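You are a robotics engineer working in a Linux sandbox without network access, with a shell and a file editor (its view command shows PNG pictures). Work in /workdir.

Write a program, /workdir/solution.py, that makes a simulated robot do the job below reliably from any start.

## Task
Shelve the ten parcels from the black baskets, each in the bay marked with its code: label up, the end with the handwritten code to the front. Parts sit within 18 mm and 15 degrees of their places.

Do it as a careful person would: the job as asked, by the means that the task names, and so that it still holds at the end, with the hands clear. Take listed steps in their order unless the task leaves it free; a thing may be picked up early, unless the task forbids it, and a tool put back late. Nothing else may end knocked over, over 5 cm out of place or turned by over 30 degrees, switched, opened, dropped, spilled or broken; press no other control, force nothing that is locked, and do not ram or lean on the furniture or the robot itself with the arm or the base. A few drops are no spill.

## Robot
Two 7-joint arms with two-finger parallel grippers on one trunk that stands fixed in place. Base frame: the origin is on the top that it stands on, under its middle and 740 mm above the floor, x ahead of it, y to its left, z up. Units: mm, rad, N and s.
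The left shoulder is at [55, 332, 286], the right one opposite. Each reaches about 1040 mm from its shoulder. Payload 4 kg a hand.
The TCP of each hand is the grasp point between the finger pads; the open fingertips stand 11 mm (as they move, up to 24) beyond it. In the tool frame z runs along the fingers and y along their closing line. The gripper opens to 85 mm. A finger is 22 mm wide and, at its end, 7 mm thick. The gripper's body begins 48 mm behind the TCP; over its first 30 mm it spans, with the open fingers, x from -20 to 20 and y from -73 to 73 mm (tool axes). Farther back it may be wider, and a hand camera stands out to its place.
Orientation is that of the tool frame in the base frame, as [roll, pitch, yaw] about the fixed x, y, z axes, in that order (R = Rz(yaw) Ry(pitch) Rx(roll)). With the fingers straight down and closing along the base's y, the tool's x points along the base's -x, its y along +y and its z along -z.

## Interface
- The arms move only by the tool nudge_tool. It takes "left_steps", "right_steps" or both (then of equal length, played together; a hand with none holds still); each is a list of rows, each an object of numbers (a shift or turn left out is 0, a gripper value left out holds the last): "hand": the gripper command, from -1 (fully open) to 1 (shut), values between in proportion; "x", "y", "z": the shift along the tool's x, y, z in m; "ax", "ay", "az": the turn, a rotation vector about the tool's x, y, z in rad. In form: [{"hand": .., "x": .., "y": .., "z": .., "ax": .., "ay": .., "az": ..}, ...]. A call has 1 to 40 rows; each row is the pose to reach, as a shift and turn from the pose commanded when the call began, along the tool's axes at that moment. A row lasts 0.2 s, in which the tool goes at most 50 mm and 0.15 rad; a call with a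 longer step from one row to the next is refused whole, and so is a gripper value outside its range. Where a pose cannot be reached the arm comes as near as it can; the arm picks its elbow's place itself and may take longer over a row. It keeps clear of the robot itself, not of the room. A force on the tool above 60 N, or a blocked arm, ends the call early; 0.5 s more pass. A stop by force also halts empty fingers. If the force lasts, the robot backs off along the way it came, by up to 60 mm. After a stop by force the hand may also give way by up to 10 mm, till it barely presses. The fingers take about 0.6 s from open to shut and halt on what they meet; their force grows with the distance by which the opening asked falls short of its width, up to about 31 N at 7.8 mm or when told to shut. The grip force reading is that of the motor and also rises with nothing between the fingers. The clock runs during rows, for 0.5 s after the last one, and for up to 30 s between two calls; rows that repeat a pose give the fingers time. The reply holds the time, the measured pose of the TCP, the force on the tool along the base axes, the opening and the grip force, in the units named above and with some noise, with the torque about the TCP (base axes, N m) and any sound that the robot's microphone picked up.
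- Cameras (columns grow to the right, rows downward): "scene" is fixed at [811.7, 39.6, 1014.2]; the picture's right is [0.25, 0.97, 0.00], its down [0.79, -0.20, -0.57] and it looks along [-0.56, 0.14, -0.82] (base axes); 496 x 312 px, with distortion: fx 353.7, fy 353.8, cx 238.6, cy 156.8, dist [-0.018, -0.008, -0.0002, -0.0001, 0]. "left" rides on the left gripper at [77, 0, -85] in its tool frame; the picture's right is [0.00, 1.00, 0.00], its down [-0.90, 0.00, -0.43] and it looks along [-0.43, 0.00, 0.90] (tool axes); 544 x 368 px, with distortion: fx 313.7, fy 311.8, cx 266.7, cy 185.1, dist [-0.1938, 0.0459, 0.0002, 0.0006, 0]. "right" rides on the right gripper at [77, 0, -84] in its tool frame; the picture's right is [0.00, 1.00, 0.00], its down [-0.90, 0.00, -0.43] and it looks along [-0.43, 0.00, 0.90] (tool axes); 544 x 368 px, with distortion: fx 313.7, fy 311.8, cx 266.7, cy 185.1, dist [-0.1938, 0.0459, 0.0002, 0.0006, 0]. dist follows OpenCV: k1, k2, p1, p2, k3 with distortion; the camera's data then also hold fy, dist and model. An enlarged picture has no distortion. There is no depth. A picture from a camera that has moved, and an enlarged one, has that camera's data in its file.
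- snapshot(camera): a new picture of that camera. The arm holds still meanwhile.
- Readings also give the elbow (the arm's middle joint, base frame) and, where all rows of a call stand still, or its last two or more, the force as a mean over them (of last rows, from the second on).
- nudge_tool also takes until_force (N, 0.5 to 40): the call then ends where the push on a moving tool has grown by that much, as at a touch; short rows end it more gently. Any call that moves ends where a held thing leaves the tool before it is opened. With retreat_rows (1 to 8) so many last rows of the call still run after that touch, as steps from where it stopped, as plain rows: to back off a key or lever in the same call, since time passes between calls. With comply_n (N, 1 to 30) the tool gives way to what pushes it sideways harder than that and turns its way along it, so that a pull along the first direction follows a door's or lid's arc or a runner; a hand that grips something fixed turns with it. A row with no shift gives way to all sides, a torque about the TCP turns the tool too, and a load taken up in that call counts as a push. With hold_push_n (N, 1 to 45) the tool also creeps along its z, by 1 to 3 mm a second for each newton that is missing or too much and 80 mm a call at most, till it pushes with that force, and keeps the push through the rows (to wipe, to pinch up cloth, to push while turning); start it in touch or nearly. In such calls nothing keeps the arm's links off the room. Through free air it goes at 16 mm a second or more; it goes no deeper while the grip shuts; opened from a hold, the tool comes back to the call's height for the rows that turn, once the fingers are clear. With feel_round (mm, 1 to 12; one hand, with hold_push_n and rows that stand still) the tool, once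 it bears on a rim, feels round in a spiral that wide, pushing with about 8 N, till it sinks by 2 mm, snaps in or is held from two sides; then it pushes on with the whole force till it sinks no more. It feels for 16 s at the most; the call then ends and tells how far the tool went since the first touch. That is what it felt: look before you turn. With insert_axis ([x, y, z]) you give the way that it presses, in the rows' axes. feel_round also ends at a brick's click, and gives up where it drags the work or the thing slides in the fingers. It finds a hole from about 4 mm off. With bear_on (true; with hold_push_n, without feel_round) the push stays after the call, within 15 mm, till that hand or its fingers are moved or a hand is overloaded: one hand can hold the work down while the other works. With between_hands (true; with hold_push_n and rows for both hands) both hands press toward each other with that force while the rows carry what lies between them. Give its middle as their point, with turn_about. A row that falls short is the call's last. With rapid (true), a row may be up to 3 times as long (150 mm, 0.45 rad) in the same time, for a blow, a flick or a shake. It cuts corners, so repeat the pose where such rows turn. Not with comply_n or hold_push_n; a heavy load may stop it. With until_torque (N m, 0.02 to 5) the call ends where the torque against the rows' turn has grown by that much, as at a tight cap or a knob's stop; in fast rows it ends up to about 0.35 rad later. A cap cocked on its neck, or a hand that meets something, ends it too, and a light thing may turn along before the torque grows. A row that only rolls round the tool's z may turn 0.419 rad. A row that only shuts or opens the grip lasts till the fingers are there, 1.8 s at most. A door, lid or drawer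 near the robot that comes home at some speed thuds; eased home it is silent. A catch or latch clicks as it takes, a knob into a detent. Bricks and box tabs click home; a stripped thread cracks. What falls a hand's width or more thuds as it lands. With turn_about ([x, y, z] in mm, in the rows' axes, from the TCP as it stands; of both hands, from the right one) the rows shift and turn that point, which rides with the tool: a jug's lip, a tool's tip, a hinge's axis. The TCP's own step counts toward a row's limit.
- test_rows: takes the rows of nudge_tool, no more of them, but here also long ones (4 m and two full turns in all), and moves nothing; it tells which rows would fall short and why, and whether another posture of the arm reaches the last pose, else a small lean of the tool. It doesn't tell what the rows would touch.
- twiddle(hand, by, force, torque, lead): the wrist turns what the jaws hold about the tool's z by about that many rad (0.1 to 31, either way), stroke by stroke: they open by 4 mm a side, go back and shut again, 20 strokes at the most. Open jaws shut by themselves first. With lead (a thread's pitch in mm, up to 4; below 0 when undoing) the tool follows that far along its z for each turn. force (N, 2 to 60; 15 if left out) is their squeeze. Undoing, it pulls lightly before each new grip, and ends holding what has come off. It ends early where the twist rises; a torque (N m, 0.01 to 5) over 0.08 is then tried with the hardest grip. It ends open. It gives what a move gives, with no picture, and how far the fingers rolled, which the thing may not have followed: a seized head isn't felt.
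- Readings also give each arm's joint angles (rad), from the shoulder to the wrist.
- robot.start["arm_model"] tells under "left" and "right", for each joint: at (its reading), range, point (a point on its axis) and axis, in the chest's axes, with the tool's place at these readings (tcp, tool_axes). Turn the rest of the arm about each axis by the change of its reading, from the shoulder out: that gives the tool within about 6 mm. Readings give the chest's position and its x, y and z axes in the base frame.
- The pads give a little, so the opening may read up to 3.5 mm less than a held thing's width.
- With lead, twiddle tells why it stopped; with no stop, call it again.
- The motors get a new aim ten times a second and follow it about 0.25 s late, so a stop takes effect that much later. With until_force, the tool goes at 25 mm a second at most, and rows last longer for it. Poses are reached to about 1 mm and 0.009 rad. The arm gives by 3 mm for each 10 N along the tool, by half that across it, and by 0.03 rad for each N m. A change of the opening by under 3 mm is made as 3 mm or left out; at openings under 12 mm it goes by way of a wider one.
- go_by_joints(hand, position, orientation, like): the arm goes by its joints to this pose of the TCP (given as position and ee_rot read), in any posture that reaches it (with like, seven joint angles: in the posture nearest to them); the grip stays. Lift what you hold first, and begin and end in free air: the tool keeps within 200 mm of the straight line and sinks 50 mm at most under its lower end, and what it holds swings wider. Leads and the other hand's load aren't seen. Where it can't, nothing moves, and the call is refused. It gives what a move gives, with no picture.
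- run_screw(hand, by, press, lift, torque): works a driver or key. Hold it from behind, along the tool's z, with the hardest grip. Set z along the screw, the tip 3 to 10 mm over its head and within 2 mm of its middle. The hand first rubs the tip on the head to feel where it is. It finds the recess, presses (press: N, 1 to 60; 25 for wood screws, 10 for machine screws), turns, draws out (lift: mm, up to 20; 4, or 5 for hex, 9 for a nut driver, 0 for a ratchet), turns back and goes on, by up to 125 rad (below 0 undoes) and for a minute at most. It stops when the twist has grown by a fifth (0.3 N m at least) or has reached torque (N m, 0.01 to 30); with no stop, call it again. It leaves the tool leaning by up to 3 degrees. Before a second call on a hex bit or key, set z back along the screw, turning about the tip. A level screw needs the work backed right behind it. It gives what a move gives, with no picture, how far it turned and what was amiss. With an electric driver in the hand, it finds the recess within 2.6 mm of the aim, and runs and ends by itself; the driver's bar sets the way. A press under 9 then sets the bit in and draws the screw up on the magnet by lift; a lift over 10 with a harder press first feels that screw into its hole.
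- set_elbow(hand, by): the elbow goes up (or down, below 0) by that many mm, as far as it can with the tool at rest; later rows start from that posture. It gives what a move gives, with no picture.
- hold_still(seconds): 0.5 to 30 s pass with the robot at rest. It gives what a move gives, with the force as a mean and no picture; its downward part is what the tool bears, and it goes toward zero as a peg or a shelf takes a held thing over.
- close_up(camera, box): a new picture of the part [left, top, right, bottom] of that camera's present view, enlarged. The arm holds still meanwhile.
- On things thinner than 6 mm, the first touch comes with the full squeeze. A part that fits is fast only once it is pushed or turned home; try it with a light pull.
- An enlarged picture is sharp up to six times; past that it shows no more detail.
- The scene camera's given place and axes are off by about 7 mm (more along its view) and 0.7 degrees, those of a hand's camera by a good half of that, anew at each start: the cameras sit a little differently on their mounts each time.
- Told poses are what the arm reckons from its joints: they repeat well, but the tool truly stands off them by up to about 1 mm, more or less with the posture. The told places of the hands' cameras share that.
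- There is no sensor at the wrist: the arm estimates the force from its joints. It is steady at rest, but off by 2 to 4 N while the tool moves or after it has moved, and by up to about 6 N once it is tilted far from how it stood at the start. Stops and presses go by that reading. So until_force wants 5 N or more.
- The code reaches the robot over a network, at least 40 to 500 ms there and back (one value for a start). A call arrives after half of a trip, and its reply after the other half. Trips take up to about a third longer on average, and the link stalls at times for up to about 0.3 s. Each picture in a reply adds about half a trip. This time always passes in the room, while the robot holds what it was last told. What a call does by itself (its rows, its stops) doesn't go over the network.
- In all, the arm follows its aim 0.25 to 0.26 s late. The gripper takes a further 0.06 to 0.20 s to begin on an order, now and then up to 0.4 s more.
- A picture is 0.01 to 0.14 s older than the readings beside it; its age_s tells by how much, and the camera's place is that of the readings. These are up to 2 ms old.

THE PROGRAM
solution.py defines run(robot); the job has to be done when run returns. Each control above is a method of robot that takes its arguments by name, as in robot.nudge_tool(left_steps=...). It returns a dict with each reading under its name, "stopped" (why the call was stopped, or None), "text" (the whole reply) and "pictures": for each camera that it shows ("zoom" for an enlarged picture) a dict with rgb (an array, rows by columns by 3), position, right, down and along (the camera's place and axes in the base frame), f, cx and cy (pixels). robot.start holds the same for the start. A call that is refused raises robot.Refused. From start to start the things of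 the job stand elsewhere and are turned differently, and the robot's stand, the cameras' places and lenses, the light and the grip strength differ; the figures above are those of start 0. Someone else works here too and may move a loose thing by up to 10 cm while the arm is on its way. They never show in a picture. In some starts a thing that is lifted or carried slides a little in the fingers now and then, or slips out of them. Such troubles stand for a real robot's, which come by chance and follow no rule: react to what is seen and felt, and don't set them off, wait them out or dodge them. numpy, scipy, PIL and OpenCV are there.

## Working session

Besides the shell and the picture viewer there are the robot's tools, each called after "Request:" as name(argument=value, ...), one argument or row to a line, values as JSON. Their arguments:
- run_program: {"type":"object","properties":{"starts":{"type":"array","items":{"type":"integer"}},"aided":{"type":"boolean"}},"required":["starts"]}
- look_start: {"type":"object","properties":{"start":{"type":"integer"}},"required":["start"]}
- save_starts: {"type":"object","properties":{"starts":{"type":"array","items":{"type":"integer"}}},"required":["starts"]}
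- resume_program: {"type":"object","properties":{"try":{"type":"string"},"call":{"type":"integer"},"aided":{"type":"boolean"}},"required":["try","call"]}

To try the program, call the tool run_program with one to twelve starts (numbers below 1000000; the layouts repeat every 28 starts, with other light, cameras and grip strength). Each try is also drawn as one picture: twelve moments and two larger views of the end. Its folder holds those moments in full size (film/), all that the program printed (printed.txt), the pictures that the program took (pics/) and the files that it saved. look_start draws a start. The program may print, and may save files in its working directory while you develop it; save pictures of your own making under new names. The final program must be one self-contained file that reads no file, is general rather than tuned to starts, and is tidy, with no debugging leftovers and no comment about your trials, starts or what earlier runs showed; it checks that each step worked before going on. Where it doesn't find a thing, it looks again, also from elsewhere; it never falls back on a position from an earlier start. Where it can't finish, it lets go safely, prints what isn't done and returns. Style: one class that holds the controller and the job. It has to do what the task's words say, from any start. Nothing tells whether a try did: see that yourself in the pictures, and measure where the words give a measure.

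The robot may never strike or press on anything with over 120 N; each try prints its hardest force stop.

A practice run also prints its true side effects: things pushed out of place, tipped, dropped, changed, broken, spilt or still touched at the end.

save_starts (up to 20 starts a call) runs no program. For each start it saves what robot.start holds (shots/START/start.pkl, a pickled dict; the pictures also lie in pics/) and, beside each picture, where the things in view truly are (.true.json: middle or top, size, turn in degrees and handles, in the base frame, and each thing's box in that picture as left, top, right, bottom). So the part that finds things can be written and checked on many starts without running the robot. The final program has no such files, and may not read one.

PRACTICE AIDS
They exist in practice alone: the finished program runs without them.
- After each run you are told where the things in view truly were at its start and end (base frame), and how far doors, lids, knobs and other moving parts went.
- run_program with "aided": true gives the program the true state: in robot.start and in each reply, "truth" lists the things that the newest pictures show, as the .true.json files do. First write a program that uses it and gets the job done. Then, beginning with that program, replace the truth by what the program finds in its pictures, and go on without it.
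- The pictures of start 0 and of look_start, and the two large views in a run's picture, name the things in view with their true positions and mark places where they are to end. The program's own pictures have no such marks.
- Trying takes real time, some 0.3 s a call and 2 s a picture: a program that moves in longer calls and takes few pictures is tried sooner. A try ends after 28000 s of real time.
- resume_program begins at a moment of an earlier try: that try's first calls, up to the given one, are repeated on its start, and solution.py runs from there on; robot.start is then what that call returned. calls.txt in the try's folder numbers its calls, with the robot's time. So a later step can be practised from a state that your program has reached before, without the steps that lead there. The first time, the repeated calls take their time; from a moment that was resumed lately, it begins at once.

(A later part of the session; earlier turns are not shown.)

View /workdir/tmp/a.png

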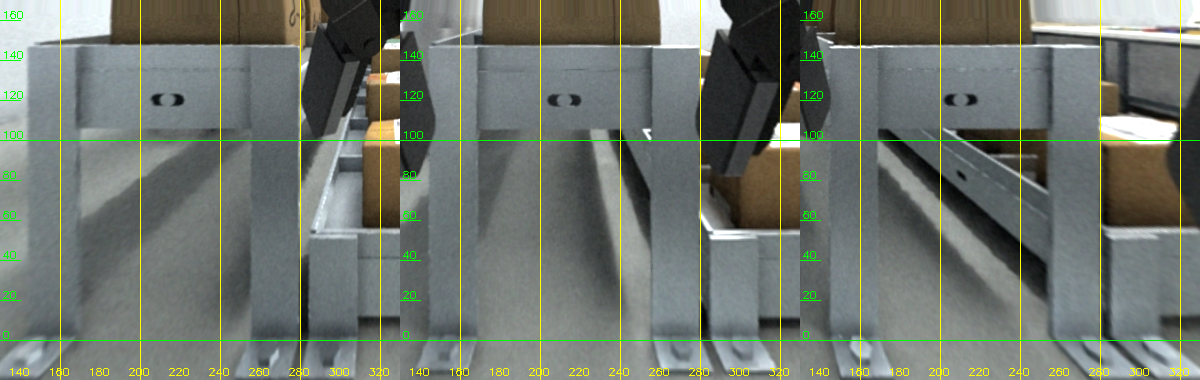

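```bash
cd /workdir && cmp solution.py dev/core_v4c.py && md5sum solution.py && wc -l solution.py && sed -n 1,480p solution.py
```

```text
0117fa36921d2a843f33a0eeffdc5a3f  solution.py
1356 solution.py
"""Shelve ten coded parcels from two baskets, each in the bay whose tag bears its code.

Units are mm and rad. A pose is a pair of a position and axes (as columns). A parcel's frame lies in
the middle of its label, with x toward the end that bears the handwritten code (the foot of the
label) and z out of the label. A grip is the tool's pose in that frame. A parcel keeps what has failed
where it lies now: the grips that balked, the regions that the fingers shun and the pushes that jammed.
"""
import functools
import itertools
from types import SimpleNamespace

import cv2
import numpy as np
from scipy import ndimage, optimize
from scipy.spatial.transform import Rotation

PARCEL_COUNT, MOST_TRIES = 10, 20  # tries for each parcel

# The rack, from the middle of its lower front edge: x to the front, z up from the table.
BAY_PITCH, BAY_DEPTH, BAY_SETBACK, BAYS_PER_TIER, DIVIDER_HEIGHT = 78.0, 126.0, 67.0, 5, 12.0
TIERS = ((0.0, 25.3, 40.0), (140.0, 120.5, 135.0))  # set back by, tag height, shelf height
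TAG_AXES = np.array([[0.0, 0, 1], [0, 1, 0], [-1, 0, 0]])

BASKET_SIZE, BASKET_RIM, BASKET_WALL, BASKET_FLOOR = (356.0, 210.0), 34.0, 6.0, 4.0
USUAL_TOP = 58.0  # of a parcel in a basket

# The printed form of a label: from and to along it, from and to across it, brightness.
LABEL_LAYOUT = (
    (0, 1, 0, 1, 1.0), (.02, .09, .04, .40, .62), (.02, .09, .62, .95, .8), (.12, .26, .08, .9, .56),
    (.27, .35, .2, .8, .8), (.36, .55, .05, .62, .9), (.38, .54, .7, .95, .6), (.62, .85, .15, .42, .66),
    (.72, .77, .42, .62, .6), (.62, .85, .62, .88, .68), (.9, .95, .1, .7, .8))
LABEL_SHARE = 0.89  # of the parcel's width
TEXTURE_STEP = 0.8
FLAT, FREE, IN_GRIP = [0, 1, 5], [0, 1, 2, 3, 4, 5], [0, 1, 2, 4, 5]  # freedoms of a picture fit

FULL_GAP, FINGER = 85.2, 14.0  # the widest opening, and a finger's thickness behind its tip
CAMERA_ON_TOOL, CAMERA_TILT = np.array([77.0, 0.0, -85.0]), 0.444
ELBOW_LIMIT = -105.0  # the elbow stays ahead of this x, off the wall behind the robot
SLIDE = 15.0  # room under a carried parcel in case it slides down
PUSH_RUN_UP = 8.0  # between the fingers and a parcel that they are about to push
TABLE_AHEAD = 20.0  # no parcel's middle is pushed farther than this beyond the rack's front
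BLOCKED = 100.0  # the cost of a grip that would touch something
NO_LOAD = np.empty((0, 3))
UP = np.array([0.0, 0.0, 1.0])
FLIP = np.diag([1.0, -1.0, -1.0])  # the usual grip's axes: fingers down, camera over the parcel's front


def turn(vector):
    return Rotation.from_rotvec(vector).as_matrix()


def rotvec(axes):
    return Rotation.from_matrix(axes).as_rotvec()


def heading(yaw):
    return turn([0.0, 0.0, yaw])


def wrap(angle):
    return (angle + np.pi) % (2 * np.pi) - np.pi


def yaw_of(axes):
    return np.arctan2(axes[1, 0], axes[0, 0])


def downward(yaw, pitch=0.0):
    """Tool axes with the fingers down and the camera toward yaw; pitch tips the fingers away from it."""
    return heading(yaw) @ FLIP @ turn([0.0, -pitch, 0.0])


def raised(position, height):
    return np.array([position[0], position[1], max(position[2], height)])


def grid(centre, axes, size, step):
    """Points of a plane patch, with rows along its x axis and columns along its y axis."""
    a, b = [(np.arange(n) - (n - 1) / 2) * step for n in np.round(np.divide(size, step)).astype(int)]
    return centre + a[:, None, None] * axes[:, 0] + b[None, :, None] * axes[:, 1]


def cast(eye, points, height):
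    """Where points show on a level plane, seen from eye."""
    return eye + (points - eye) * (eye[2] - height) / np.maximum(eye[2] - points[..., 2:], 1.0)


def levelled(axes):
    """The axes of a box, turned so that it rests on its lowest face."""
    top = axes[:, np.argmax(abs(axes[2]))]
    return turn(np.cross(top * np.sign(top[2]), UP) / np.sinc(np.arccos(min(abs(top[2]), 1)) / np.pi)) @ axes


def turns_to_go(top):
    """How many quarter turns in the hand bring the label up when this side of a parcel is on top."""
    return 0 if top[2] > 0.5 else 1 if abs(top[0]) > 0.5 else 2


def tool_pose(pose, grip):
    return pose[0] + pose[1] @ grip.at, pose[1] @ grip.axes


def block(centre, yaw, length, width, top):
    """An upright obstacle that reaches down to the table."""
    return np.array([centre[0], centre[1], yaw, length / 2, width / 2, top])


def clearance(points, blocks):
    """The least distance of the points (..., n, 3) from each block; below zero inside it."""
    x, y, yaw, half_length, half_width, top = np.reshape(blocks, (-1, 6)).T
    dx, dy = points[..., 0, None] - x, points[..., 1, None] - y
    along = abs(dx * np.cos(yaw) + dy * np.sin(yaw)) - half_length
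    across = abs(dy * np.cos(yaw) - dx * np.sin(yaw)) - half_width
    return np.maximum(np.maximum(along, across), points[..., 2, None] - top).min(axis=-2)


def sweep(points, shift):
    """The points at every few mm of a straight shift."""
    return np.vstack([points + share * shift for share in np.linspace(0, 1, int(np.linalg.norm(shift) / 4) + 2)])


def print_on(patch):
    """A label's print, with light and shadow taken out."""
    paper = cv2.morphologyEx(patch, cv2.MORPH_CLOSE, np.ones((9, 9), np.uint8))
    return (patch + 10) / (cv2.GaussianBlur(paper, (0, 0), 1) + 10)


def best_match(image, pattern):
    """How well the pattern matches at best, and how many pixels off the image's middle."""
    score = cv2.matchTemplate(image, pattern, cv2.TM_CCOEFF_NORMED)
    return score.max(), np.unravel_index(score.argmax(), score.shape) - (np.array(score.shape) - 1) / 2


def tip_reach(gap):
    """How far the fingertips stand beyond the TCP at this opening."""
    return np.sqrt(57.5 ** 2 - (gap / 2 - 5.6) ** 2) - 33.0


def hand_outline(gap):
    """Points round fingers, knuckles, camera and wrist, in the tool frame."""
    profile = ((0, 0, 11), (3.7, 0, 11), (7.5, 0, 11), (FINGER, 6, 8), (FINGER, 39, 14), (23, 42, 14), (32, 45, 14))
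    points = [(x * half, side * (gap / 2 + out), tip_reach(gap) - up)
              for out, up, half in profile for side in (-1, 1) for x in (-1, 0, 1)]
    points += [(x, y, -48) for x in (-20, 20) for y in (-70, 0, 70)]
    points += [(x, y, z) for x, z in ((-58, -78), (60, -78), (97, -78), (97, -118)) for y in (-22, 22)]
    points += [(x, y, z) for x, y in ((48, 0), (-48, 0), (0, 48), (0, -48)) for z in (-130, -190, -250, -310)]
    return np.array(points, float)


class ParcelShelver:
    """Drives the arm that stands behind the rack and does the job with it."""

    def __init__(self, robot):
        self.robot = robot
        self.reading = robot.start
        self.hand = None
        self.mount = np.zeros(6)  # how the hand camera sits off its told place: shift, turn
        self.rack = None
        self.bays = []
        self.baskets = []
        self.parcels = []
        self.load = NO_LOAD  # outline of the held parcel in the tool frame

    # ------------------------------------------------------------------ the arm

    def pose(self):
        axes = Rotation.from_euler("xyz", self.reading[self.hand + "_ee_rot"]).as_matrix()
        return np.array(self.reading[self.hand + "_position"], float), axes

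    def gap(self):
        return self.reading[self.hand + "_finger_gap"]

    def holds(self):
        return self.reading[self.hand + "_finger_force"] > 5

    def lowest_tip(self):
        position, axes = self.pose()
        return position[2] + (hand_outline(self.gap()) @ axes[2]).min()

    def joints(self):
        return np.array(self.reading[self.hand + "_joint angles"], float)

    def model(self):
        return self.robot.start["arm_model"][self.hand]

    def arm_foot(self):
        return np.array(self.model()["point"][0][:2])

    def bearing(self, point):
        return np.arctan2(*(point[:2] - self.arm_foot())[::-1])

    def is_at(self, position, axes):
        here, here_axes = self.pose()
        return np.linalg.norm(here - position) < 7 and np.linalg.norm(rotvec(here_axes.T @ axes)) < 0.04

    def kinematics(self, joints):
        """The tool's pose, the elbow's place and the tool's Jacobian at these joint angles."""
        model = self.model()
        axes, shift, hinges = np.eye(3), np.array(self.robot.start["chest position"], float), []
        for angle, at, point, axis in zip(joints, model["at"], model["point"], model["axis"]):
            hinges.append((axes @ point + shift, axes @ axis))
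            step = turn(np.multiply(axis, angle - at))
            shift, axes = shift + axes @ (point - step @ point), axes @ step
        position, (points, directions) = axes @ model["tcp"] + shift, np.swapaxes(hinges, 0, 1)
        return SimpleNamespace(position=position, axes=axes @ np.transpose(model["tool_axes"]), elbow=points[3],
                               jacobian=np.c_[np.cross(directions, position - points), 300 * directions].T)

    def posture(self, position, axes):
        """Joint angles for a pose, with the elbow up as far as the joints' ranges allow; None if out of reach."""
        def misses(joints):
            arm = self.kinematics(joints)
            return np.r_[arm.position - position, 300 * rotvec(arm.axes @ axes.T), 2 * joints[2]]

        def slopes(joints):
            return np.vstack([self.kinematics(joints).jacobian, 2 * np.eye(7)[2]])

        low, high = np.transpose(self.model()["range"])
        spare = np.array([0.05, 0.05, high[2] - 1.0, 0.0, 0.05, 0.0, 0.25])
        found = []
        for roll in (-2.0, 0.0, 2.0):
            seed = [self.bearing(position) * self.model()["axis"][0][2], 0.3, 0, 1.6, 0, 1.2, roll]
            fit = optimize.least_squares(misses, np.clip(seed, low + 0.3, high - 0.3), slopes,
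                                         (low + spare, high - spare), max_nfev=40)
            if np.linalg.norm(fit.fun[:6]) < 2 and self.kinematics(fit.x).elbow[0] > ELBOW_LIMIT:
                found.append(fit.x)
        return min(found, key=lambda joints: abs(joints[2]) + 0.1 * abs(joints[6]), default=None)

    def foresee(self, joints, poses):
        """How the arm follows a path from a posture, moving its joints as little as their ranges allow."""
        (low, high), rear, cramped, wound = np.transpose(self.model()["range"]), np.inf, False, False
        allowed = min(ELBOW_LIMIT, self.kinematics(joints).elbow[0] - 5)
        for (position, axes), share in itertools.product(poses, (1 / 3, 1 / 2, 1)):
            arm = self.kinematics(joints)
            miss = share * np.r_[position - arm.position, 300 * rotvec(axes @ arm.axes.T)]
            wanted = joints + np.linalg.pinv(arm.jacobian) @ miss
            free = (low < wanted) & (wanted < high)
            joints = np.clip(joints + np.linalg.pinv(arm.jacobian * free) @ miss, low, high)
            rear, cramped = min(rear, arm.elbow[0]), cramped or not free.all()
            wound = wound or not low[6] + 0.2 < joints[6] < high[6] - 0.2
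        return SimpleNamespace(joints=joints, elbow_room=rear - allowed, cramped=cramped, wound=wound)

    def follows_well(self, poses, twist):
        """Whether the arm follows a path from here with its elbow up and forward and no joint at its limit."""
        path = self.foresee(self.joints(), poses)
        return path.elbow_room > 0 and not (path.cramped or path.wound) and abs(path.joints[2]) < twist

    # ------------------------------------------------------------------ motion

    def command(self, name, **arguments):
        """Give the robot an order. True if it was neither refused nor stopped."""
        try:
            self.reading = getattr(self.robot, name)(**arguments)
        except self.robot.Refused:
            return False
        return not self.reading["stopped"]

    def play(self, poses, **options):
        """Run through the poses, one a row. True if nothing stopped the arm."""
        while poses:
            here, here_axes = self.pose()
            rows = []
            for position, axes in poses[:40]:
                swing = rotvec(here_axes.T @ axes)
                if rows and np.linalg.norm(swing) > 2.8:
                    break
                values = [*(here_axes.T @ (position - here) / 1000), *swing]
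                rows.append(dict(zip(("x", "y", "z", "ax", "ay", "az"), map(float, values))))
            poses = poses[len(rows):]
            if not self.command("nudge_tool", **{self.hand + "_steps": rows}, **options):
                return False
        return True

    def set_gap(self, gap):
        self.command("nudge_tool", **{self.hand + "_steps": [{"hand": float(np.clip(1 - 2 * gap / FULL_GAP, -1, 1))}]})

    def unwound(self, position, axes, near):
        """A pose as (position, yaw, lean), with the yaw counted within half a turn of near."""
        yaw = near + wrap(2 * np.arctan2(*Rotation.from_matrix(axes @ FLIP).as_quat()[2:]) - near)
        return position, yaw, rotvec(downward(yaw).T @ axes)

    def leg(self, start, end, stride=34.0):
        """Eased poses from one (position, yaw, lean) to the next."""
        (p0, yaw0, lean0), (p1, yaw1, lean1) = start, end
        swing = abs(yaw1 - yaw0) + np.linalg.norm(lean1 - lean0)
        count = int(max(np.linalg.norm(p1 - p0) / stride, swing / 0.115)) + 2
        share = np.cumsum(np.minimum(1, np.minimum(np.arange(count) + 1, count - np.arange(count)) / 2))
        return [(p0 + (p1 - p0) * t, downward(yaw0 + (yaw1 - yaw0) * t) @ turn(lean0 + (lean1 - lean0) * t))
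                for t in share / share[-1]]

    def straight(self, position, axes, stride=34.0):
        start = self.unwound(*self.pose(), 0.0)
        return self.leg(start, self.unwound(position, axes, start[1]), stride)

    def line(self, position, axes, stride=34.0, **options):
        """Go straight to a pose near by."""
        return self.play(self.straight(position, axes, stride), **options)

    def rise(self, height):
        """Go straight up; where that would swing the elbow back, put the elbow up on the way."""
        here, axes = self.pose()
        if not self.follows_well(self.straight(raised(here, height), axes), 2.0):
            if not self.line(raised(here, min(height, here[2] + 70)), axes):
                return False
            self.command("set_elbow", hand=self.hand, by=100)
        return self.line(raised(here, height), axes)

    def gently(self, position, axes):
        """Go slowly to a pose and stop at a touch. A stop counts only if it comes again."""
        loaded = self.holds()
        if self.foresee(self.joints(), self.straight(position, axes, 10.0)).elbow_room < -10:
            return False
        return any(self.line(position, axes, 5.0, until_force=8) for _ in range(2) if self.holds() == loaded)

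    def crossing(self, start, end):
        """The level part of a journey; it swings wide of the arm's own foot."""
        foot = self.arm_foot()
        least = min(200.0, *[np.linalg.norm(p[0][:2] - foot) for p in (start, end)])
        for stride in (34.0, 24.0, 14.0):
            poses = self.leg(start, end, stride)
            for position, _ in poses:
                out = position[:2] - foot
                position[:2] = foot + out * max(1, least / np.linalg.norm(out))
            if np.linalg.norm(np.diff([p for p, _ in poses], axis=0), axis=1).max() < 46:
                break
        return poses

    def travel(self, position, axes, onward=0.0):
        """Go up as far as the things on the way ask, across, and down to a pose, ready to sink onward from it."""
        here, here_axes = self.pose()
        sense = -np.sign(np.dot(self.model()["axis"][6], self.model()["tool_axes"][2]))
        start = self.unwound(here, here_axes, self.bearing(here) + sense * self.joints()[6])
        end = self.unwound(position, axes, self.bearing(position))
        outline, blocks = np.vstack([hand_outline(self.gap()), self.load]), self.low_blocks()
        ceiling = max(b[5] for b in blocks) + 55 - min((outline @ a[2]).min() for a in (here_axes, axes))
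        for height in np.arange(min(here[2], position[2], ceiling), ceiling + 10, 10):
            first, last = [(raised(p[0], height), *p[1:]) for p in (start, end)]
            across = self.crossing(first, last)
            if clearance(np.vstack([p + outline @ a.T for p, a in across]), blocks).min() > 14:
                break
        poses = (self.leg(start, first) if height > here[2] + 1 else []) + across
        poses += self.leg(last, end) if height > position[2] + 1 else []
        sinking = [(position - depth * UP, axes) for depth in np.arange(onward, 0, -15)[::-1]]
        if self.follows_well(poses + sinking, 1.6 if len(self.load) else 0.7):
            return self.play(poses) and self.is_at(position, axes)
        return self.swing(position, axes, ceiling)

    def swing(self, position, axes, height):
        """Reach a pose by the joints, from a height that clears everything; this puts the elbow up again."""
        here = self.pose()[0]
        if here[2] < height - 2 and not self.rise(height):
            return False
        if not self.by_joints(raised(position, height), axes):
            for bearing in (self.bearing(here) / 2, self.bearing(position) / 2):
                if not self.reading["stopped"]:
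                    self.by_joints(np.r_[self.arm_foot() + 400 * heading(bearing)[:2, 0], height], downward(bearing))
            if self.reading["stopped"] or not self.by_joints(raised(position, height), axes):
                return False
        return (height < position[2] + 2 or self.line(position, axes)) and self.is_at(position, axes)

    def by_joints(self, position, axes):
        joints = self.posture(position, axes)
        return joints is not None and self.command(
            "go_by_joints", hand=self.hand, position=position.tolist(), like=joints.tolist(),
            orientation=Rotation.from_matrix(axes).as_euler("xyz").tolist())

    def park(self):
        """Take the hand out to its own side, high over everything."""
        spot = np.r_[self.arm_foot() + [160, np.sign(self.arm_foot()[1]) * 330], 380]
        return self.travel(spot, downward(0.5 * self.bearing(spot)))

    def aim(self, place, yaw, pitch):
        """Bring the hand camera to a place, or as near to it as can be, still looking at the same spot."""
        outward, blocks = heading(self.bearing(place))[:, 0], self.low_blocks() + self.tall_blocks()
        spot = (place[2] - USUAL_TOP) * np.array([np.tan(pitch + CAMERA_TILT), 0, 1])
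        detours = itertools.product((0, 25, -25, 50, -50, 100, -100, 150), (0, 40, 80, 120))
        for out, up in sorted(detours, key=np.linalg.norm):
            detour = out * outward + up * UP
            axes = downward(yaw, np.arctan2(*(spot + detour @ heading(yaw))[::2]) - CAMERA_TILT)
            position = place + detour - axes @ CAMERA_ON_TOOL
            if clearance(position + hand_outline(self.gap()) @ axes.T, blocks).min() > 20 \
                    and self.posture(position, axes) is not None:
                return self.travel(position, axes)
        return False

    # ------------------------------------------------------------------ pictures

    def as_view(self, picture):
        rgb = picture["rgb"].astype(np.float32)
        return SimpleNamespace(
            rgb=rgb, paper=rgb.min(axis=2), red=rgb[..., 0].copy(),
            place=np.array(picture["position"], float),
            axes=np.array([picture["right"], picture["down"], picture["along"]], float).T,
            focus=np.array([picture["f"], picture.get("fy", picture["f"])]),
            middle=np.array([picture["cx"], picture["cy"]]), dist=picture.get("dist", np.zeros(5)))

    def snapshot(self):
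        return self.as_view(self.robot.snapshot(camera=self.hand)["pictures"][self.hand])

    def close_up(self, view, point, half_width):
        """An enlarged picture of what lies round a point of the present view."""
        height, width = view.paper.shape
        half = half_width * view.focus[0] / np.linalg.norm(point - view.place) * np.array([1, height / width])
        half = np.minimum(half, [width / 2, height / 2])
        middle = np.clip(self.project(view, point[None])[0], half, [width, height] - half)
        box = [int(v) for v in (*(middle - half), *(middle + half))]
        return self.as_view(self.robot.close_up(camera=self.hand, box=box)["pictures"]["zoom"])

    def camera(self, view):
        return view.place + view.axes @ self.mount[:3], view.axes @ turn(self.mount[3:])

    def direction(self, view, points):
        """Where points lie in the camera's ideal picture plane."""
        place, axes = self.camera(view)
        local = (points - place) @ axes
        return local[..., :2] / np.maximum(local[..., 2:], 1e-3)

    def project(self, view, points):
        x, y = np.moveaxis(self.direction(view, points), -1, 0)
        k1, k2, p1, p2, k3 = view.dist
        r = np.minimum(x * x + y * y, 2.5)
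        gain = 1 + r * (k1 + r * (k2 + r * k3))
        bent = np.stack([x * gain + 2 * p1 * x * y + p2 * (r + 2 * x * x),
                         y * gain + 2 * p2 * x * y + p1 * (r + 2 * y * y)], axis=-1)
        return np.where(r[..., None] < 2.5, bent * view.focus + view.middle, -1e4)

    def sample(self, view, image, points, step=None):
        """The image's values at a grid of points, smoothed to suit its step, and which points are in view."""
        if step:
            distance = np.linalg.norm(points.mean(axis=(0, 1)) - view.place)
            image = cv2.GaussianBlur(image, (0, 0), max(0.3, 0.4 * step * view.focus[0] / distance))
        u, v = np.moveaxis(self.project(view, points).astype(np.float32), -1, 0)
        inside = (u >= 0) & (u <= image.shape[1] - 1) & (v >= 0) & (v <= image.shape[0] - 1)
        return cv2.remap(image, u, v, cv2.INTER_LINEAR, borderMode=cv2.BORDER_REPLICATE), inside

    def cardboard(self, view):
        """How brown each pixel is, with the picture's colour cast taken out."""
        rgb = cv2.GaussianBlur(view.rgb, (0, 0), 0.8)
        tint = np.median((rgb[..., 0] + 10) / (rgb[..., 2] + 10))
        red, blue = rgb[..., 0], rgb[..., 2] * np.float32(np.clip(tint, 0.7, 1.25))
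        return (red - blue) / (red + blue + 20)

    def search(self, view, image, patterns, step, centre, span, yaws, least):
        """Where patterns match on the level plane through centre, best first: (score, point, yaw, pattern)."""
        plan, inside = self.sample(view, image, grid(centre, np.eye(3), (2 * span, 2 * span), step), step)
        plan[~inside] = np.median(plan)
        middle, hits = (len(plan) - 1) / 2, []
        for yaw in yaws:
            warp = cv2.getRotationMatrix2D((middle, middle), -np.degrees(yaw), 1)
            turned = cv2.warpAffine(plan, warp, plan.shape, borderMode=cv2.BORDER_REFLECT)
            for number, pattern in enumerate(patterns):
                score = cv2.matchTemplate(turned, pattern, cv2.TM_CCOEFF_NORMED)
                for peak in np.argwhere((score > least) & (score == cv2.dilate(score, np.ones((15, 15))))):
                    offset = (peak + (np.array(pattern.shape) - 1) / 2 - middle) * step
                    hits.append((score[tuple(peak)], centre + heading(yaw) @ [*offset, 0], yaw, number))
        return sorted(hits, key=lambda hit: -hit[0])

    def align(self, view, image, pattern, step, centre, axes, free, blurs=(2.5, 1.2), prepare=np.asarray):
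        """Fit a flat pattern to the picture; free picks from its shifts, its turns and its scale."""
        place, _ = self.camera(view)
        local, scale = grid(np.zeros(3), np.eye(3), np.multiply(pattern.shape, step), step), 1.0
        image = cv2.GaussianBlur(image, (0, 0), max(0.3, 0.4 * step * view.focus[0] / np.linalg.norm(centre - place)))

        def detail(values, inside, blur):
            weight = inside.astype(np.float32)
            fine, coarse = [cv2.GaussianBlur(values * weight, (0, 0), sigma / step)
                            / np.maximum(cv2.GaussianBlur(weight, (0, 0), sigma / step), 1e-3)
                            for sigma in (blur, 3 * blur + 4)]
            return (fine - coarse) / ((fine - coarse)[inside].std() + 1e-6)

        for blur in blurs:
            for _ in range(15):
                patch, inside = self.sample(view, image, centre + scale * local @ axes.T)
                core = ndimage.binary_erosion(inside)
                eye = (place - centre) @ axes
                if core.mean() < 0.35 or eye[2] < 10:
                    return SimpleNamespace(centre=centre, axes=axes, scale=scale, score=0.0, seen=0.0)
                seen, wanted = detail(prepare(patch), inside, blur), detail(pattern, inside, blur)
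                du, dv = [slope[core] for slope in np.gradient((seen + wanted) / 2, step * scale)]
                points = scale * local[core]
                rays = points - eye
```

```bash
cd /workdir && sed -n 481,930p solution.py
```

```text
                slope = np.stack([du, dv, -(du * rays[:, 0] + dv * rays[:, 1]) / rays[:, 2]], axis=1)
                jacobian = np.c_[slope, np.cross(points, slope) / 30, (slope * points).sum(axis=1) / 30][:, free]
                miss = (wanted - seen)[core]
                weighted = jacobian.T / (1 + (miss / 0.7) ** 2)
                normal = weighted @ jacobian
                change = np.zeros(7)
                damping = (1e-4 * np.trace(normal) / len(free) + 1e-9) * np.eye(len(free))
                change[free] = np.linalg.solve(normal + damping, weighted @ miss)
                change *= min(1, 2 * blur / max(abs(change).max(), 1e-9))
                centre, axes = centre + axes @ change[:3], axes @ turn(change[3:6] / 30)
                scale *= np.exp(change[6] / 30)
                if abs(change).max() < 0.03:
                    break
        score = float(np.mean(seen[core] * wanted[core]) / (seen[core].std() * wanted[core].std() + 1e-6))
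        return SimpleNamespace(centre=centre, axes=axes, scale=scale, score=score, seen=float(inside.mean()))

    # ------------------------------------------------------------------ labels, tags and codes

    def label_pattern(self, width, step):
        points = grid(np.zeros(3), np.eye(3), (1.55 * width, 1.1 * width), step / 2)
        along, across = points[..., 0] / (1.414 * width) + 0.5, points[..., 1] / width + 0.5
        pattern = np.full(along.shape, 0.35, np.float32)
        for top, foot, left, right, shade in LABEL_LAYOUT:
            pattern[(along > top) & (along < foot) & (across > left) & (across < right)] = shade
        return cv2.resize(pattern, None, fx=0.5, fy=0.5, interpolation=cv2.INTER_AREA)

    def find_labels(self, view, centre, span):
        """The upward labels round a point, as they show on the level plane through it."""
        widths, labels, tried = (37, 41, 45, 50, 55), [], []
        patterns = [cv2.GaussianBlur(self.label_pattern(width, 1.6), (0, 0), 0.8) for width in widths]
        hits = self.search(view, view.paper, patterns, 1.6, centre, span, np.radians(range(0, 360, 10)), 0.45)
        for _, point, yaw, number in hits:
            if len(tried) < 24 and all(np.linalg.norm(point - other) > 10 for other in tried) \
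                    and all(np.linalg.norm(point - label.centre) > 38 for label in labels):
                tried.append(point)
                pattern = self.label_pattern(widths[number], TEXTURE_STEP)
                fits = [self.align(view, view.paper, pattern, TEXTURE_STEP, point, heading(yaw + flip), FLAT + [6])
                        for flip in (0, np.pi)]
                label = max(fits, key=lambda fit: fit.score)
                if label.score > 0.72 and label.seen > 0.9:
                    label.width = widths[number] * label.scale
                    labels.append(label)
        return labels

    def tag_pattern(self, step, count=1):
        points = grid(np.zeros(3), np.eye(3), (28, 48 + BAY_PITCH * (count - 1)), step / 2)
        up, across = abs(points[..., 0]), abs((points[..., 1] + BAY_PITCH / 2) % BAY_PITCH - BAY_PITCH / 2)
        pattern = np.where((up < 12) & (across < 20), 1.0, 0.78).astype(np.float32)
        pattern[(up < 6.5) & (across > 4.5) & (across < 13)] = 0.62
        pattern[(up < 1) & (across < 13)] = 0.45
        return cv2.resize(pattern, None, fx=0.5, fy=0.5, interpolation=cv2.INTER_AREA)

    def find_tag_rows(self, view):
        """The rack's pose at which both rows of tags match best: (score, front middle, yaw)."""
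        step, best = 1.5, (-1.0, None, None)
        row = self.tag_pattern(step, BAYS_PER_TIER)
        for yaw in np.radians(np.arange(-15, 16, 1.5)):
            axes = heading(yaw)
            for ahead in np.arange(70, 260, 4.0):
                front, score = view.place * [1, 1, 0] - [ahead, 0, 0], 0
                for back, height, _ in TIERS:
                    strip = grid(front + axes @ [-back, 0, height], axes @ TAG_AXES, ((len(row) + 4) * step, 660), step)
                    score += cv2.matchTemplate(self.sample(view, view.red, strip)[0], row, cv2.TM_CCOEFF_NORMED).max(0)
                peak = int(np.argmax(score))
                if score[peak] / len(TIERS) > best[0]:
                    best = (score[peak] / len(TIERS), front + axes[:, 1] * (peak - (len(score) - 1) / 2) * step, yaw)
        return best

    def read_digits(self, view, centre, axes, size):
        """The ink of the two digits of a code, each brought to one size."""
        patch = cv2.GaussianBlur(self.sample(view, view.red, grid(centre, axes, size, size[0] / 60))[0], (0, 0), 1)
        white, black = np.percentile(patch, [70, 4])
        ink = np.clip((white - patch) / (white - black + 1e-6), 0, 1).astype(np.float32)
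        _, blobs, stats, _ = cv2.connectedComponentsWithStats((ink > 0.5).astype(np.uint8))
        height, width = ink.shape
        strokes = np.isin(blobs, [i for i, (x, y, w, h, area) in enumerate(stats) if i and area > 40
                                  and y < 0.65 * height and y + h > 0.35 * height
                                  and x < 0.92 * width and x + w > 0.08 * width])
        if not strokes.any():
            return []
        ink *= cv2.dilate(strokes.astype(np.uint8), np.ones((5, 5)))
        first, last = np.flatnonzero(strokes.any(axis=0))[[0, -1]]
        wide, digits = int(0.36 * (last - first)) + 1, []
        for columns in (slice(first, first + wide), slice(last + 1 - wide, last + 1)):
            top, foot = np.flatnonzero(strokes[:, columns].any(axis=1))[[0, -1]]
            digit = cv2.resize(ink[top:foot + 1, columns], (24, 32), interpolation=cv2.INTER_AREA)
            digits.append(cv2.GaussianBlur(np.pad(digit, 4), (0, 0), 1.3))
        return digits

    def likeness(self, code, other):
        """How alike two handwritten codes are, allowing for slant and breadth; 1 is the same."""
        warps = [np.float32([[wide, slant, 20 - 16 * wide - 20 * slant], [0, 1, 2]])
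                 for wide in (0.85, 1, 1.18) for slant in (-0.15, 0, 0.15)]
        return sum(max(cv2.matchTemplate(cv2.warpAffine(a, warp, (40, 44)), b, cv2.TM_CCOEFF_NORMED).max()
                       for warp in warps) for a, b in zip(code, other)) / 2

    # ------------------------------------------------------------------ survey

    def middle_of_work(self, pictures):
        """The y half way along the cardboard that shows next to white paper and black plastic."""
        table = grid(np.array([260.0, 0, USUAL_TOP]), np.eye(3), (540, 2000), 6.0)
        masks = np.zeros((3, *table.shape[:2]), np.uint8)
        for picture in pictures:
            view = self.as_view(picture)
            bright = view.rgb.max(axis=2)
            for mask, image in zip(masks, (self.cardboard(view) - 0.18, view.paper - 1.2 * np.median(view.paper),
                                           0.4 * np.median(bright) - bright)):
                values, inside = self.sample(view, image, table)
                mask[inside & (values > 0)] = 1
        parcels = masks[0] & cv2.dilate(masks[1], np.ones((9, 9))) & cv2.dilate(masks[2], np.ones((9, 9))) > 0
        return np.percentile(table[parcels][:, 1], [5, 95]).mean() if parcels.any() else 0.0

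    def read_tags(self):
        """Look closely at the rack from the front. Gives the pictures, or None if a tag doesn't show."""
        front, axes, views, close = self.rack.front, heading(self.rack.yaw), [], []
        for ahead, side in ((180, 100), (180, -100), (150, 160), (150, -160), (130, 0)):
            self.aim(front + axes @ [ahead, side, 250], self.rack.yaw, 0.25 + ahead / 400)
            views.append(self.snapshot())
            close += [self.close_up(views[-1], front + axes @ [-back, side, height], 150) for back, height, _ in TIERS]
            bays = [self.find_bay(close + views, tier, column) for tier in TIERS for column in range(BAYS_PER_TIER)]
            if len(views) > 1 and all(bays):
                self.bays = bays
                return close + views
        return None

    def find_bay(self, views, tier, column):
        """A bay with its tag's place and code, from the first picture that shows the tag; or None."""
        (back, height, shelf), axes = tier, heading(self.rack.yaw)
        offset = np.array([-back, BAY_PITCH * (column - (BAYS_PER_TIER - 1) / 2), height])
        centre, axes = self.rack.front + axes @ offset, axes @ TAG_AXES
        for view in views:
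            _, shift = best_match(self.sample(view, view.red, grid(centre, axes, (60, 76), 1.0), 1.0)[0],
                                  self.tag_pattern(1.0))
            tag = self.align(view, view.red, self.tag_pattern(0.5), 0.5, centre + axes[:, :2] @ shift, axes,
                             [0, 1], (2.5, 1.5))
            if tag.seen > 0.99 and tag.score > 0.5:
                return SimpleNamespace(centre=tag.centre, axes=tag.axes, offset=offset, shelf=shelf, portrait=view,
                                       code=self.read_digits(view, tag.centre, tag.axes, (19, 35)),
                                       name=f"bay {column + 1} of tier {TIERS.index(tier) + 1}")
        return None

    def find_rack(self, y):
        """Look for the rack with each arm in turn, the one nearer to y first. Gives the pictures of the tags."""
        hands = [("left", "right"), ("right", "left")]
        for working, self.hand in hands if y > 0 else hands[::-1]:
            self.park()
            self.hand = working
            foot = self.arm_foot()[1]
            for offset in (0, 120, -120):
                self.aim(np.array([580, np.clip(y, foot - 100, foot + 100) + offset, 380]), 0.0, 0.4)
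                view = self.snapshot()
                score, front, yaw = self.find_tag_rows(view)
                if score > 0.3:
                    self.rack = SimpleNamespace(front=front, yaw=yaw)
                    views = self.read_tags()
                    if views:
                        return views + [view]
                    self.rack = None
        return None

    def sideways(self, point):
        """The camera's yaw that suits the arm over a point: outward beside the rack, forward over it."""
        aside = point[1] - self.rack.front[1]
        return np.pi / 2 * np.sign(aside) if abs(aside) > 200 else 0.0

    def overview(self, point):
        """A picture from high over a point."""
        yaw = self.sideways(point)
        self.aim(np.r_[point[:2], 430] + 10 * heading(yaw)[:, 0], yaw, -0.25)
        return self.snapshot()

    def lookouts(self, near):
        """Points over the whole of the work, the nearest first."""
        spots = [(280, -130), (280, 130), (430, 0), *itertools.product((130, 340), (-500, -300, 300, 500))]
        points = [np.array([x, self.rack.front[1] + y, USUAL_TOP]) for x, y in spots]
        return sorted(points, key=lambda point: np.linalg.norm(point - near))

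    def find_basket(self, view, near):
        """The pose of the basket round a point, from its dark rim against the table."""
        step = 3.0
        points = grid(np.zeros(3), np.eye(3), np.add(BASKET_SIZE, 30), step)
        out = (abs(points[..., :2]) - np.divide(BASKET_SIZE, 2)).max(axis=-1)
        pattern = np.clip(out / step + 0.5, 0, 1).astype(np.float32)
        grey = view.rgb.mean(axis=2)
        table = np.minimum(grey / np.percentile(grey, 60), 1).astype(np.float32)
        table[cv2.dilate((self.cardboard(view) > 0.1).astype(np.uint8), np.ones((3, 3))) > 0] = 0.3
        table = cv2.morphologyEx(table, cv2.MORPH_OPEN, np.ones((7, 7)))
        centre = np.array([near[0], near[1], BASKET_RIM])
        hits = self.search(view, table, [pattern], step, centre, 290, np.radians(np.arange(-45, 46, 1.5)), 0.3)
        if not hits:
            return None
        fit = self.align(view, table, pattern, step, hits[0][1], heading(hits[0][2]), FLAT, (3.0,))
        return SimpleNamespace(centre=fit.centre, yaw=yaw_of(fit.axes), sure=fit.score > 0.58)

    def note_basket(self, view, near):
        """Keep a basket's pose; a doubtful one never takes the place of one that is known."""
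        basket = self.find_basket(view, near)
        if basket:
            others = [b for b in self.baskets if np.linalg.norm(b.centre - basket.centre) > 300]
            if basket.sure or len(others) == len(self.baskets) < 2:
                self.baskets = others + [basket]

    def basket_at(self, point, margin):
        """The basket over which a point lies, at least margin inside its rim; or None."""
        return next((b for b in self.baskets if all(abs((point - b.centre) @ heading(b.yaw))[:2] + margin
                                                    < np.divide(BASKET_SIZE, 2))), None)

    def meet_parcels(self, whole, near):
        """Take a portrait from straight above of each new label round a point. Gives the pictures."""
        labels = self.find_labels(whole, np.r_[near[:2], USUAL_TOP], 260)
        middle = min(labels, key=lambda label: np.linalg.norm((label.centre - near)[:2]), default=None)
        views = [whole]
        for label in sorted(labels, key=lambda label: (label is middle, label.centre[0])):
            if any(np.linalg.norm((label.centre - p.centre)[:2]) < 35 for p in self.parcels):
                continue
            self.aim(np.r_[label.centre[:2], 290], 0.0 if label is middle else self.sideways(near), -0.2)
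            views.append(self.snapshot())
            close = self.close_up(views[-1], label.centre, 105)
            for seen in self.find_labels(close, label.centre, 70):
                if np.linalg.norm(seen.centre - label.centre) < 25:
                    self.parcels.append(SimpleNamespace(
                        centre=seen.centre, axes=seen.axes, label_width=seen.width, portrait=close,
                        size=np.array([115.0, 56.0, 70.0]), located=True, tries=0, balked=[], shunned=[], jammed=[]))
        return views

    def track(self, thing, size, views, free, blurs):
        """The directions in which the pictures show a label or a tag, beginning with its portrait."""
        patch = grid(thing.centre, thing.axes, size, TEXTURE_STEP)
        texture = self.sample(thing.portrait, thing.portrait.paper, patch, TEXTURE_STEP)[0]
        sightings = [(thing.portrait, self.direction(thing.portrait, thing.centre))]
        for view in views:
            eye = (view.place - thing.centre) @ thing.axes
            if np.linalg.norm(view.place - thing.portrait.place) > 5 and eye[2] > 0.35 * np.linalg.norm(eye):
                fit = self.align(view, view.paper, texture, TEXTURE_STEP, thing.centre, thing.axes, free, blurs)
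                if fit.score > 0.82 and fit.seen > 0.95:
                    sightings.append((view, self.direction(view, fit.centre)))
        return sightings

    def calibrate(self, basket_views, rack_views, blurs):
        """Adjust the camera's mounting and the places of labels and tags together to all pictures."""
        things = self.parcels + self.bays
        tracks = [self.track(p, np.multiply((1.5, 1.05), p.label_width), basket_views, FLAT + [6], blurs)
                  for p in self.parcels] + [self.track(bay, (24, 40), rack_views, [0, 1], (1.5,)) for bay in self.bays]
        owner = [number for number, track in enumerate(tracks) for _ in track]
        views, directions = zip(*itertools.chain(*tracks))
        places, axes = np.array([v.place for v in views]), np.array([v.axes for v in views])
        heights = np.array([USUAL_TOP] * len(self.parcels) + [bay.offset[2] for bay in self.bays])
        leeway = np.array([30.0] * len(self.parcels) + [1.5] * len(self.bays))

        def misses(values):
            points = values[6:].reshape(-1, 3)
            local = (np.einsum("ni,nij->nj", points[owner] - places, axes) - values[:3]) @ turn(values[3:6] / 300)
            aside = local[:, :2] - np.array(directions) * local[:, 2:]
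            return np.r_[aside.ravel() / 0.4, (points[:, 2] - heights) / leeway, values[:3] / 3, values[3:6] / 2]

        seed = np.r_[self.mount[:3], self.mount[3:] * 300, np.ravel([thing.centre for thing in things])]
        values = optimize.least_squares(misses, seed, loss="soft_l1").x
        ranges = [np.linalg.norm(p.centre - self.camera(p.portrait)[0]) for p in self.parcels]
        self.mount = np.r_[values[:3], values[3:6] / 300]
        for thing, point in zip(things, values[6:].reshape(-1, 3)):
            thing.centre = point
        for parcel, track, before in zip(self.parcels, tracks, ranges):
            parcel.label_width *= np.linalg.norm(parcel.centre - self.camera(parcel.portrait)[0]) / before
            rays = [(view.place - parcel.centre) / np.linalg.norm(view.place - parcel.centre) for view, _ in track]
            parcel.parallax = np.linalg.norm(np.ptp(rays, axis=0))

    def describe(self, parcel):
        """Take a parcel's size, code and looks from its portrait."""
        view, width, step = parcel.portrait, parcel.label_width, 0.5
        label = self.align(view, view.paper, self.label_pattern(width, TEXTURE_STEP), TEXTURE_STEP,
                           parcel.centre, parcel.axes, [5], (1.2,))
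        parcel.axes = label.axes
        parcel.code = self.read_digits(view, parcel.centre + 0.335 * width * parcel.axes[:, 0], parcel.axes,
                                       (0.43 * width, 0.92 * width))
        patch = grid(parcel.centre, parcel.axes, (1.37 * width, 0.92 * width), TEXTURE_STEP)
        parcel.texture = print_on(self.sample(view, view.paper, patch, TEXTURE_STEP)[0])
        brown, halves = self.cardboard(view), []
        reach = np.arange(0.707 * width + 3, 66, step)
        for sense in (1, -1):
            strip = parcel.centre + sense * reach[:, None, None] * parcel.axes[:, 0] \
                + np.linspace(-0.45, 0.45, 21)[None, :, None] * width * parcel.axes[:, 1]
            profile = np.percentile(self.sample(view, brown, strip)[0], 60, axis=1)
            beyond = np.flatnonzero(profile < 0.5 * profile[:6].mean())
            halves.append(reach[beyond[0]] if len(beyond) else reach[-1])
        parcel.size = np.array([2 * min(halves), width / LABEL_SHARE, parcel.centre[2] - BASKET_FLOOR])

    def fit_rack(self):
        tags, offsets = [np.array([getattr(bay, name)[:2] for bay in self.bays]) for name in ("centre", "offset")]
        a, b = offsets - offsets.mean(axis=0), tags - tags.mean(axis=0)
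        yaw = np.arctan2(np.sum(a[:, 0] * b[:, 1] - a[:, 1] * b[:, 0]), np.sum(a * b))
        front = np.r_[tags.mean(axis=0) - heading(yaw)[:2, :2] @ offsets.mean(axis=0), 0]
        self.rack = SimpleNamespace(front=front, yaw=yaw)

    def match_codes(self):
        """Give each parcel the bay whose tag is most like its code; forget those that are in doubt."""
        sure = [p for p in self.parcels if p.parallax > 0.2]
        scores = np.reshape([self.likeness(p.code, bay.code) for p in sure for bay in self.bays], (-1, len(self.bays)))
        self.parcels = []
        for row, column in zip(*optimize.linear_sum_assignment(-scores)):
            if scores[row, column] > 0.8:
                sure[row].bay = self.bays[column]
                self.parcels.append(sure[row])

    def survey(self, shift):
        """Find rack, baskets and parcels, and which parcel goes where. shift moves the first looks aside."""
        self.rack, self.bays, self.baskets, self.parcels, self.mount = None, [], [], [], np.zeros(6)
        rack_views = self.find_rack(self.middle_of_work(self.robot.start["pictures"].values()) + shift)
        if not rack_views:
            return
        views, sights = [], []
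        for side in (-1, 1):
            near = self.rack.front + [shift - 160, side * 380, 0]
            for _ in range(4):
                whole = self.overview(near)
                basket = self.find_basket(whole, near)
                if basket is None or basket.sure and np.linalg.norm((basket.centre - near)[:2]) < 50:
                    break
                near = basket.centre
            sights.append((whole, near))
            views += self.meet_parcels(whole, near)
        for near in self.lookouts(near):
            if len(self.parcels) < PARCEL_COUNT:
                views += self.meet_parcels(self.overview(near), near)
        for blurs in ((5, 2.5, 1.2), (1.2,)):
            self.calibrate(views, rack_views, blurs)
        self.fit_rack()
        for whole, near in sights:
            self.note_basket(whole, near)
        for parcel in self.parcels:
            self.describe(parcel)
        self.match_codes()

    # ------------------------------------------------------------------ keeping track

    def fit_label(self, parcel, view, free, pose, blurs=(4, 2.5, 1.2)):
        return self.align(view, view.paper, parcel.texture, TEXTURE_STEP, *pose, free, blurs, print_on)

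    def seek_label(self, parcel, view, centre, axes):
        """Fit the parcel's label from a rough pose: first by a search on its plane, then with all freedoms."""
        size = np.multiply(parcel.texture.shape, TEXTURE_STEP) + 32
        patch = print_on(self.sample(view, view.paper, grid(centre, axes, size, TEXTURE_STEP), TEXTURE_STEP)[0])
        _, shift = best_match(*[cv2.GaussianBlur(image, (0, 0), 2) for image in (patch, parcel.texture)])
        fits = []
        for start in (centre, centre + axes[:, :2] @ shift * TEXTURE_STEP):
            fit = self.fit_label(parcel, view, FLAT, (start, axes))
            fits.append(self.fit_label(parcel, view, FREE, (fit.centre, fit.axes)))
        return max(fits, key=lambda fit: fit.score)

    def refresh(self, parcel, view):
        """Take the parcel's pose from a close picture, if its label shows near where it was thought to be."""
        fit = self.seek_label(parcel, view, parcel.centre, parcel.axes)
        if fit.score < 0.93 or fit.seen < 0.7:
            return False
        if fit.axes[2, 2] > np.cos(0.06):
            fit = self.fit_label(parcel, view, FLAT + [2], (fit.centre, levelled(fit.axes)), (1.2,))
        parcel.centre, parcel.axes = fit.centre, fit.axes
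        return True

    def recognise(self, view, near):
        """Take the poses of all parcels whose labels show level and upward round a point."""
        eye = self.camera(view)[0]
        for height in (USUAL_TOP, 160):
            for label in self.find_labels(view, np.r_[near[:2], height], 260):
                fits = [self.fit_label(p, view, FLAT + [2], (eye + (label.centre - eye) * p.label_width / label.width,
                                                             label.axes), (1.2,)) for p in self.parcels]
                parcel, fit = max(zip(self.parcels, fits), key=lambda pair: pair[1].score)
                known = parcel.located and np.linalg.norm(cast(eye, parcel.centre, fit.centre[2]) - fit.centre) < 3 \
                    and abs(wrap(yaw_of(fit.axes) - yaw_of(parcel.axes))) < 0.08
                if fit.score > 0.88 and not known:
                    tops = np.array([BASKET_FLOOR] + [shelf for _, _, shelf in TIERS]) + parcel.size[2]
                    top = next((z for z in tops if abs(z - fit.centre[2]) < 10), max(fit.centre[2], tops[0]))
                    parcel.centre, parcel.axes, parcel.located = cast(eye, fit.centre, top), fit.axes, True

    def stray_cardboard(self, view, centre, span):
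        """The largest patch of cardboard that no located parcel explains, as points on the plane through centre."""
        step, eye = 2.0, self.camera(view)[0]
        points = grid(centre, np.eye(3), (2 * span, 2 * span), step)
        brown, inside = self.sample(view, self.cardboard(view), points)
        ahead, aside, _ = np.moveaxis(points - self.rack.front, -1, 0)
        mask = ((brown > 0.14) & inside & (ahead < 90) & (abs(aside) < 600)).astype(np.uint8)
        for parcel in self.parcels:
            if parcel.located:
                shadow = cast(eye, parcel.centre + self.corners(parcel, 3) @ parcel.axes.T, centre[2])
                cv2.fillConvexPoly(mask, cv2.convexHull(np.int32((shadow - points[0, 0])[:, 1::-1] / step + 0.5)), 0)
        mask = cv2.morphologyEx(mask, cv2.MORPH_OPEN, np.ones((3, 3)))
        patches = ndimage.label(cv2.dilate(mask, np.ones((31, 31))))[0] * mask
        areas = np.bincount(patches[mask > 0], minlength=1) * step ** 2
        return points[patches == areas.argmax()] if areas.max() > 700 else None

    def fit_box(self, size, sights, middle, starts):
        """The middle and axes of the box above the table whose outline best fits the patches: (view, points)."""
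        corners = np.array(list(itertools.product((-0.5, 0.5), repeat=3))) * size
        ways = np.array([heading(yaw)[0] for yaw in np.radians(range(0, 360, 10))]).T
        bounds = [(self.camera(view)[0], points[0, 2], (points @ ways).max(axis=0) + 1) for view, points in sights]

        def misses(values, axes):
            points = values[:3] + corners @ (turn(values[3:] / 50) @ axes).T
            over = np.ravel([(cast(eye, points, height) @ ways).max(axis=0) - far for eye, height, far in bounds])
            return np.r_[np.where(over > 0, 0.4 * over, over), np.tile(np.minimum(points[:, 2], 0) / 2, 8)]

        fits = [(optimize.least_squares(misses, np.r_[middle, 0, 0, 0], args=(axes,), loss="arctan", f_scale=3,
                                        x_scale=5, max_nfev=60), axes) for axes in starts]
        fit, axes = min(fits, key=lambda pair: pair[0].cost)
        return fit.x[:3], turn(fit.x[3:] / 50) @ axes

    def inspect(self, parcel, near):
        """Look from all sides at a parcel that has tumbled, and take its pose from its outline and its label."""
        under = [b[5] for b in self.low_blocks() if clearance(np.r_[near[:2], -50][None], b)[0] < 0]
        near, sights, close = np.r_[near[:2], max(under) + 35], [], []
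        for yaw in self.bearing(near) + np.radians([-135, -45, 45, 135]):
            if self.aim(near + heading(yaw) @ [115, 0, 205], yaw, 0.1):
                view = self.snapshot()
                points = self.stray_cardboard(view, near, 130)
                if points is not None:
                    sights.append((view, points))
                    close.append(self.close_up(view, points.mean(axis=0), 125))
        if len(sights) < 2:
            return
        lying = (np.eye(3), turn([np.pi / 2, 0, 0]), turn([0, np.pi / 2, 0]))
        middle, box = self.fit_box(parcel.size, sights, near,
                                   [heading(yaw) @ axes for yaw in np.radians(range(0, 180, 30)) for axes in lying])
        labels, hidden = [], []
        for roll, flip in itertools.product(range(4), range(2)):
            axes = box @ turn([roll * np.pi / 2, 0, 0]) @ heading(flip * np.pi)
            centre = middle + axes[:, 2] * parcel.size[2 - roll % 2] / 2
            facing = [axes[:, 2] @ (view.place - centre) / np.linalg.norm(view.place - centre) for view in close]
            labels += [self.seek_label(parcel, view, centre, axes) for view, cos in zip(close, facing) if cos > 0.2]
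            hidden.append((-max(facing) - roll % 2, axes))
        label = max(labels, key=lambda fit: fit.score, default=None)
        axes = label.axes if label and label.score > 0.7 else max(hidden, key=lambda face: face[0])[1]
        middle, axes = self.fit_box(parcel.size, sights, middle, [axes])
        if label and label.score > 0.92:
            middle, axes = label.centre - label.axes[:, 2] * parcel.size[2] / 2, label.axes
        if abs(axes[2]).max() > np.cos(0.08):
            axes = levelled(axes)
        parcel.centre, parcel.axes, parcel.located = middle + axes[:, 2] * parcel.size[2] / 2, axes, True

    def look_closer(self, parcel):
        """Take a parcel's height and tilt from near by: from its label alone, or else from all sides."""
        yaw = self.sideways(parcel.centre)
        self.aim(parcel.centre + heading(yaw) @ [50, 0, 210], yaw, -0.2)
        if not self.refresh(parcel, self.close_up(self.snapshot(), parcel.centre, 80)):
            parcel.located = False
            self.inspect(parcel, parcel.centre)

    def look_for(self, parcel, near):
        """Find a parcel that is not where it was thought to be: first near a point, then all over the work."""
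        parcel.located = False
        self.set_gap(FULL_GAP)
        basket = self.basket_at(near, 0)
```

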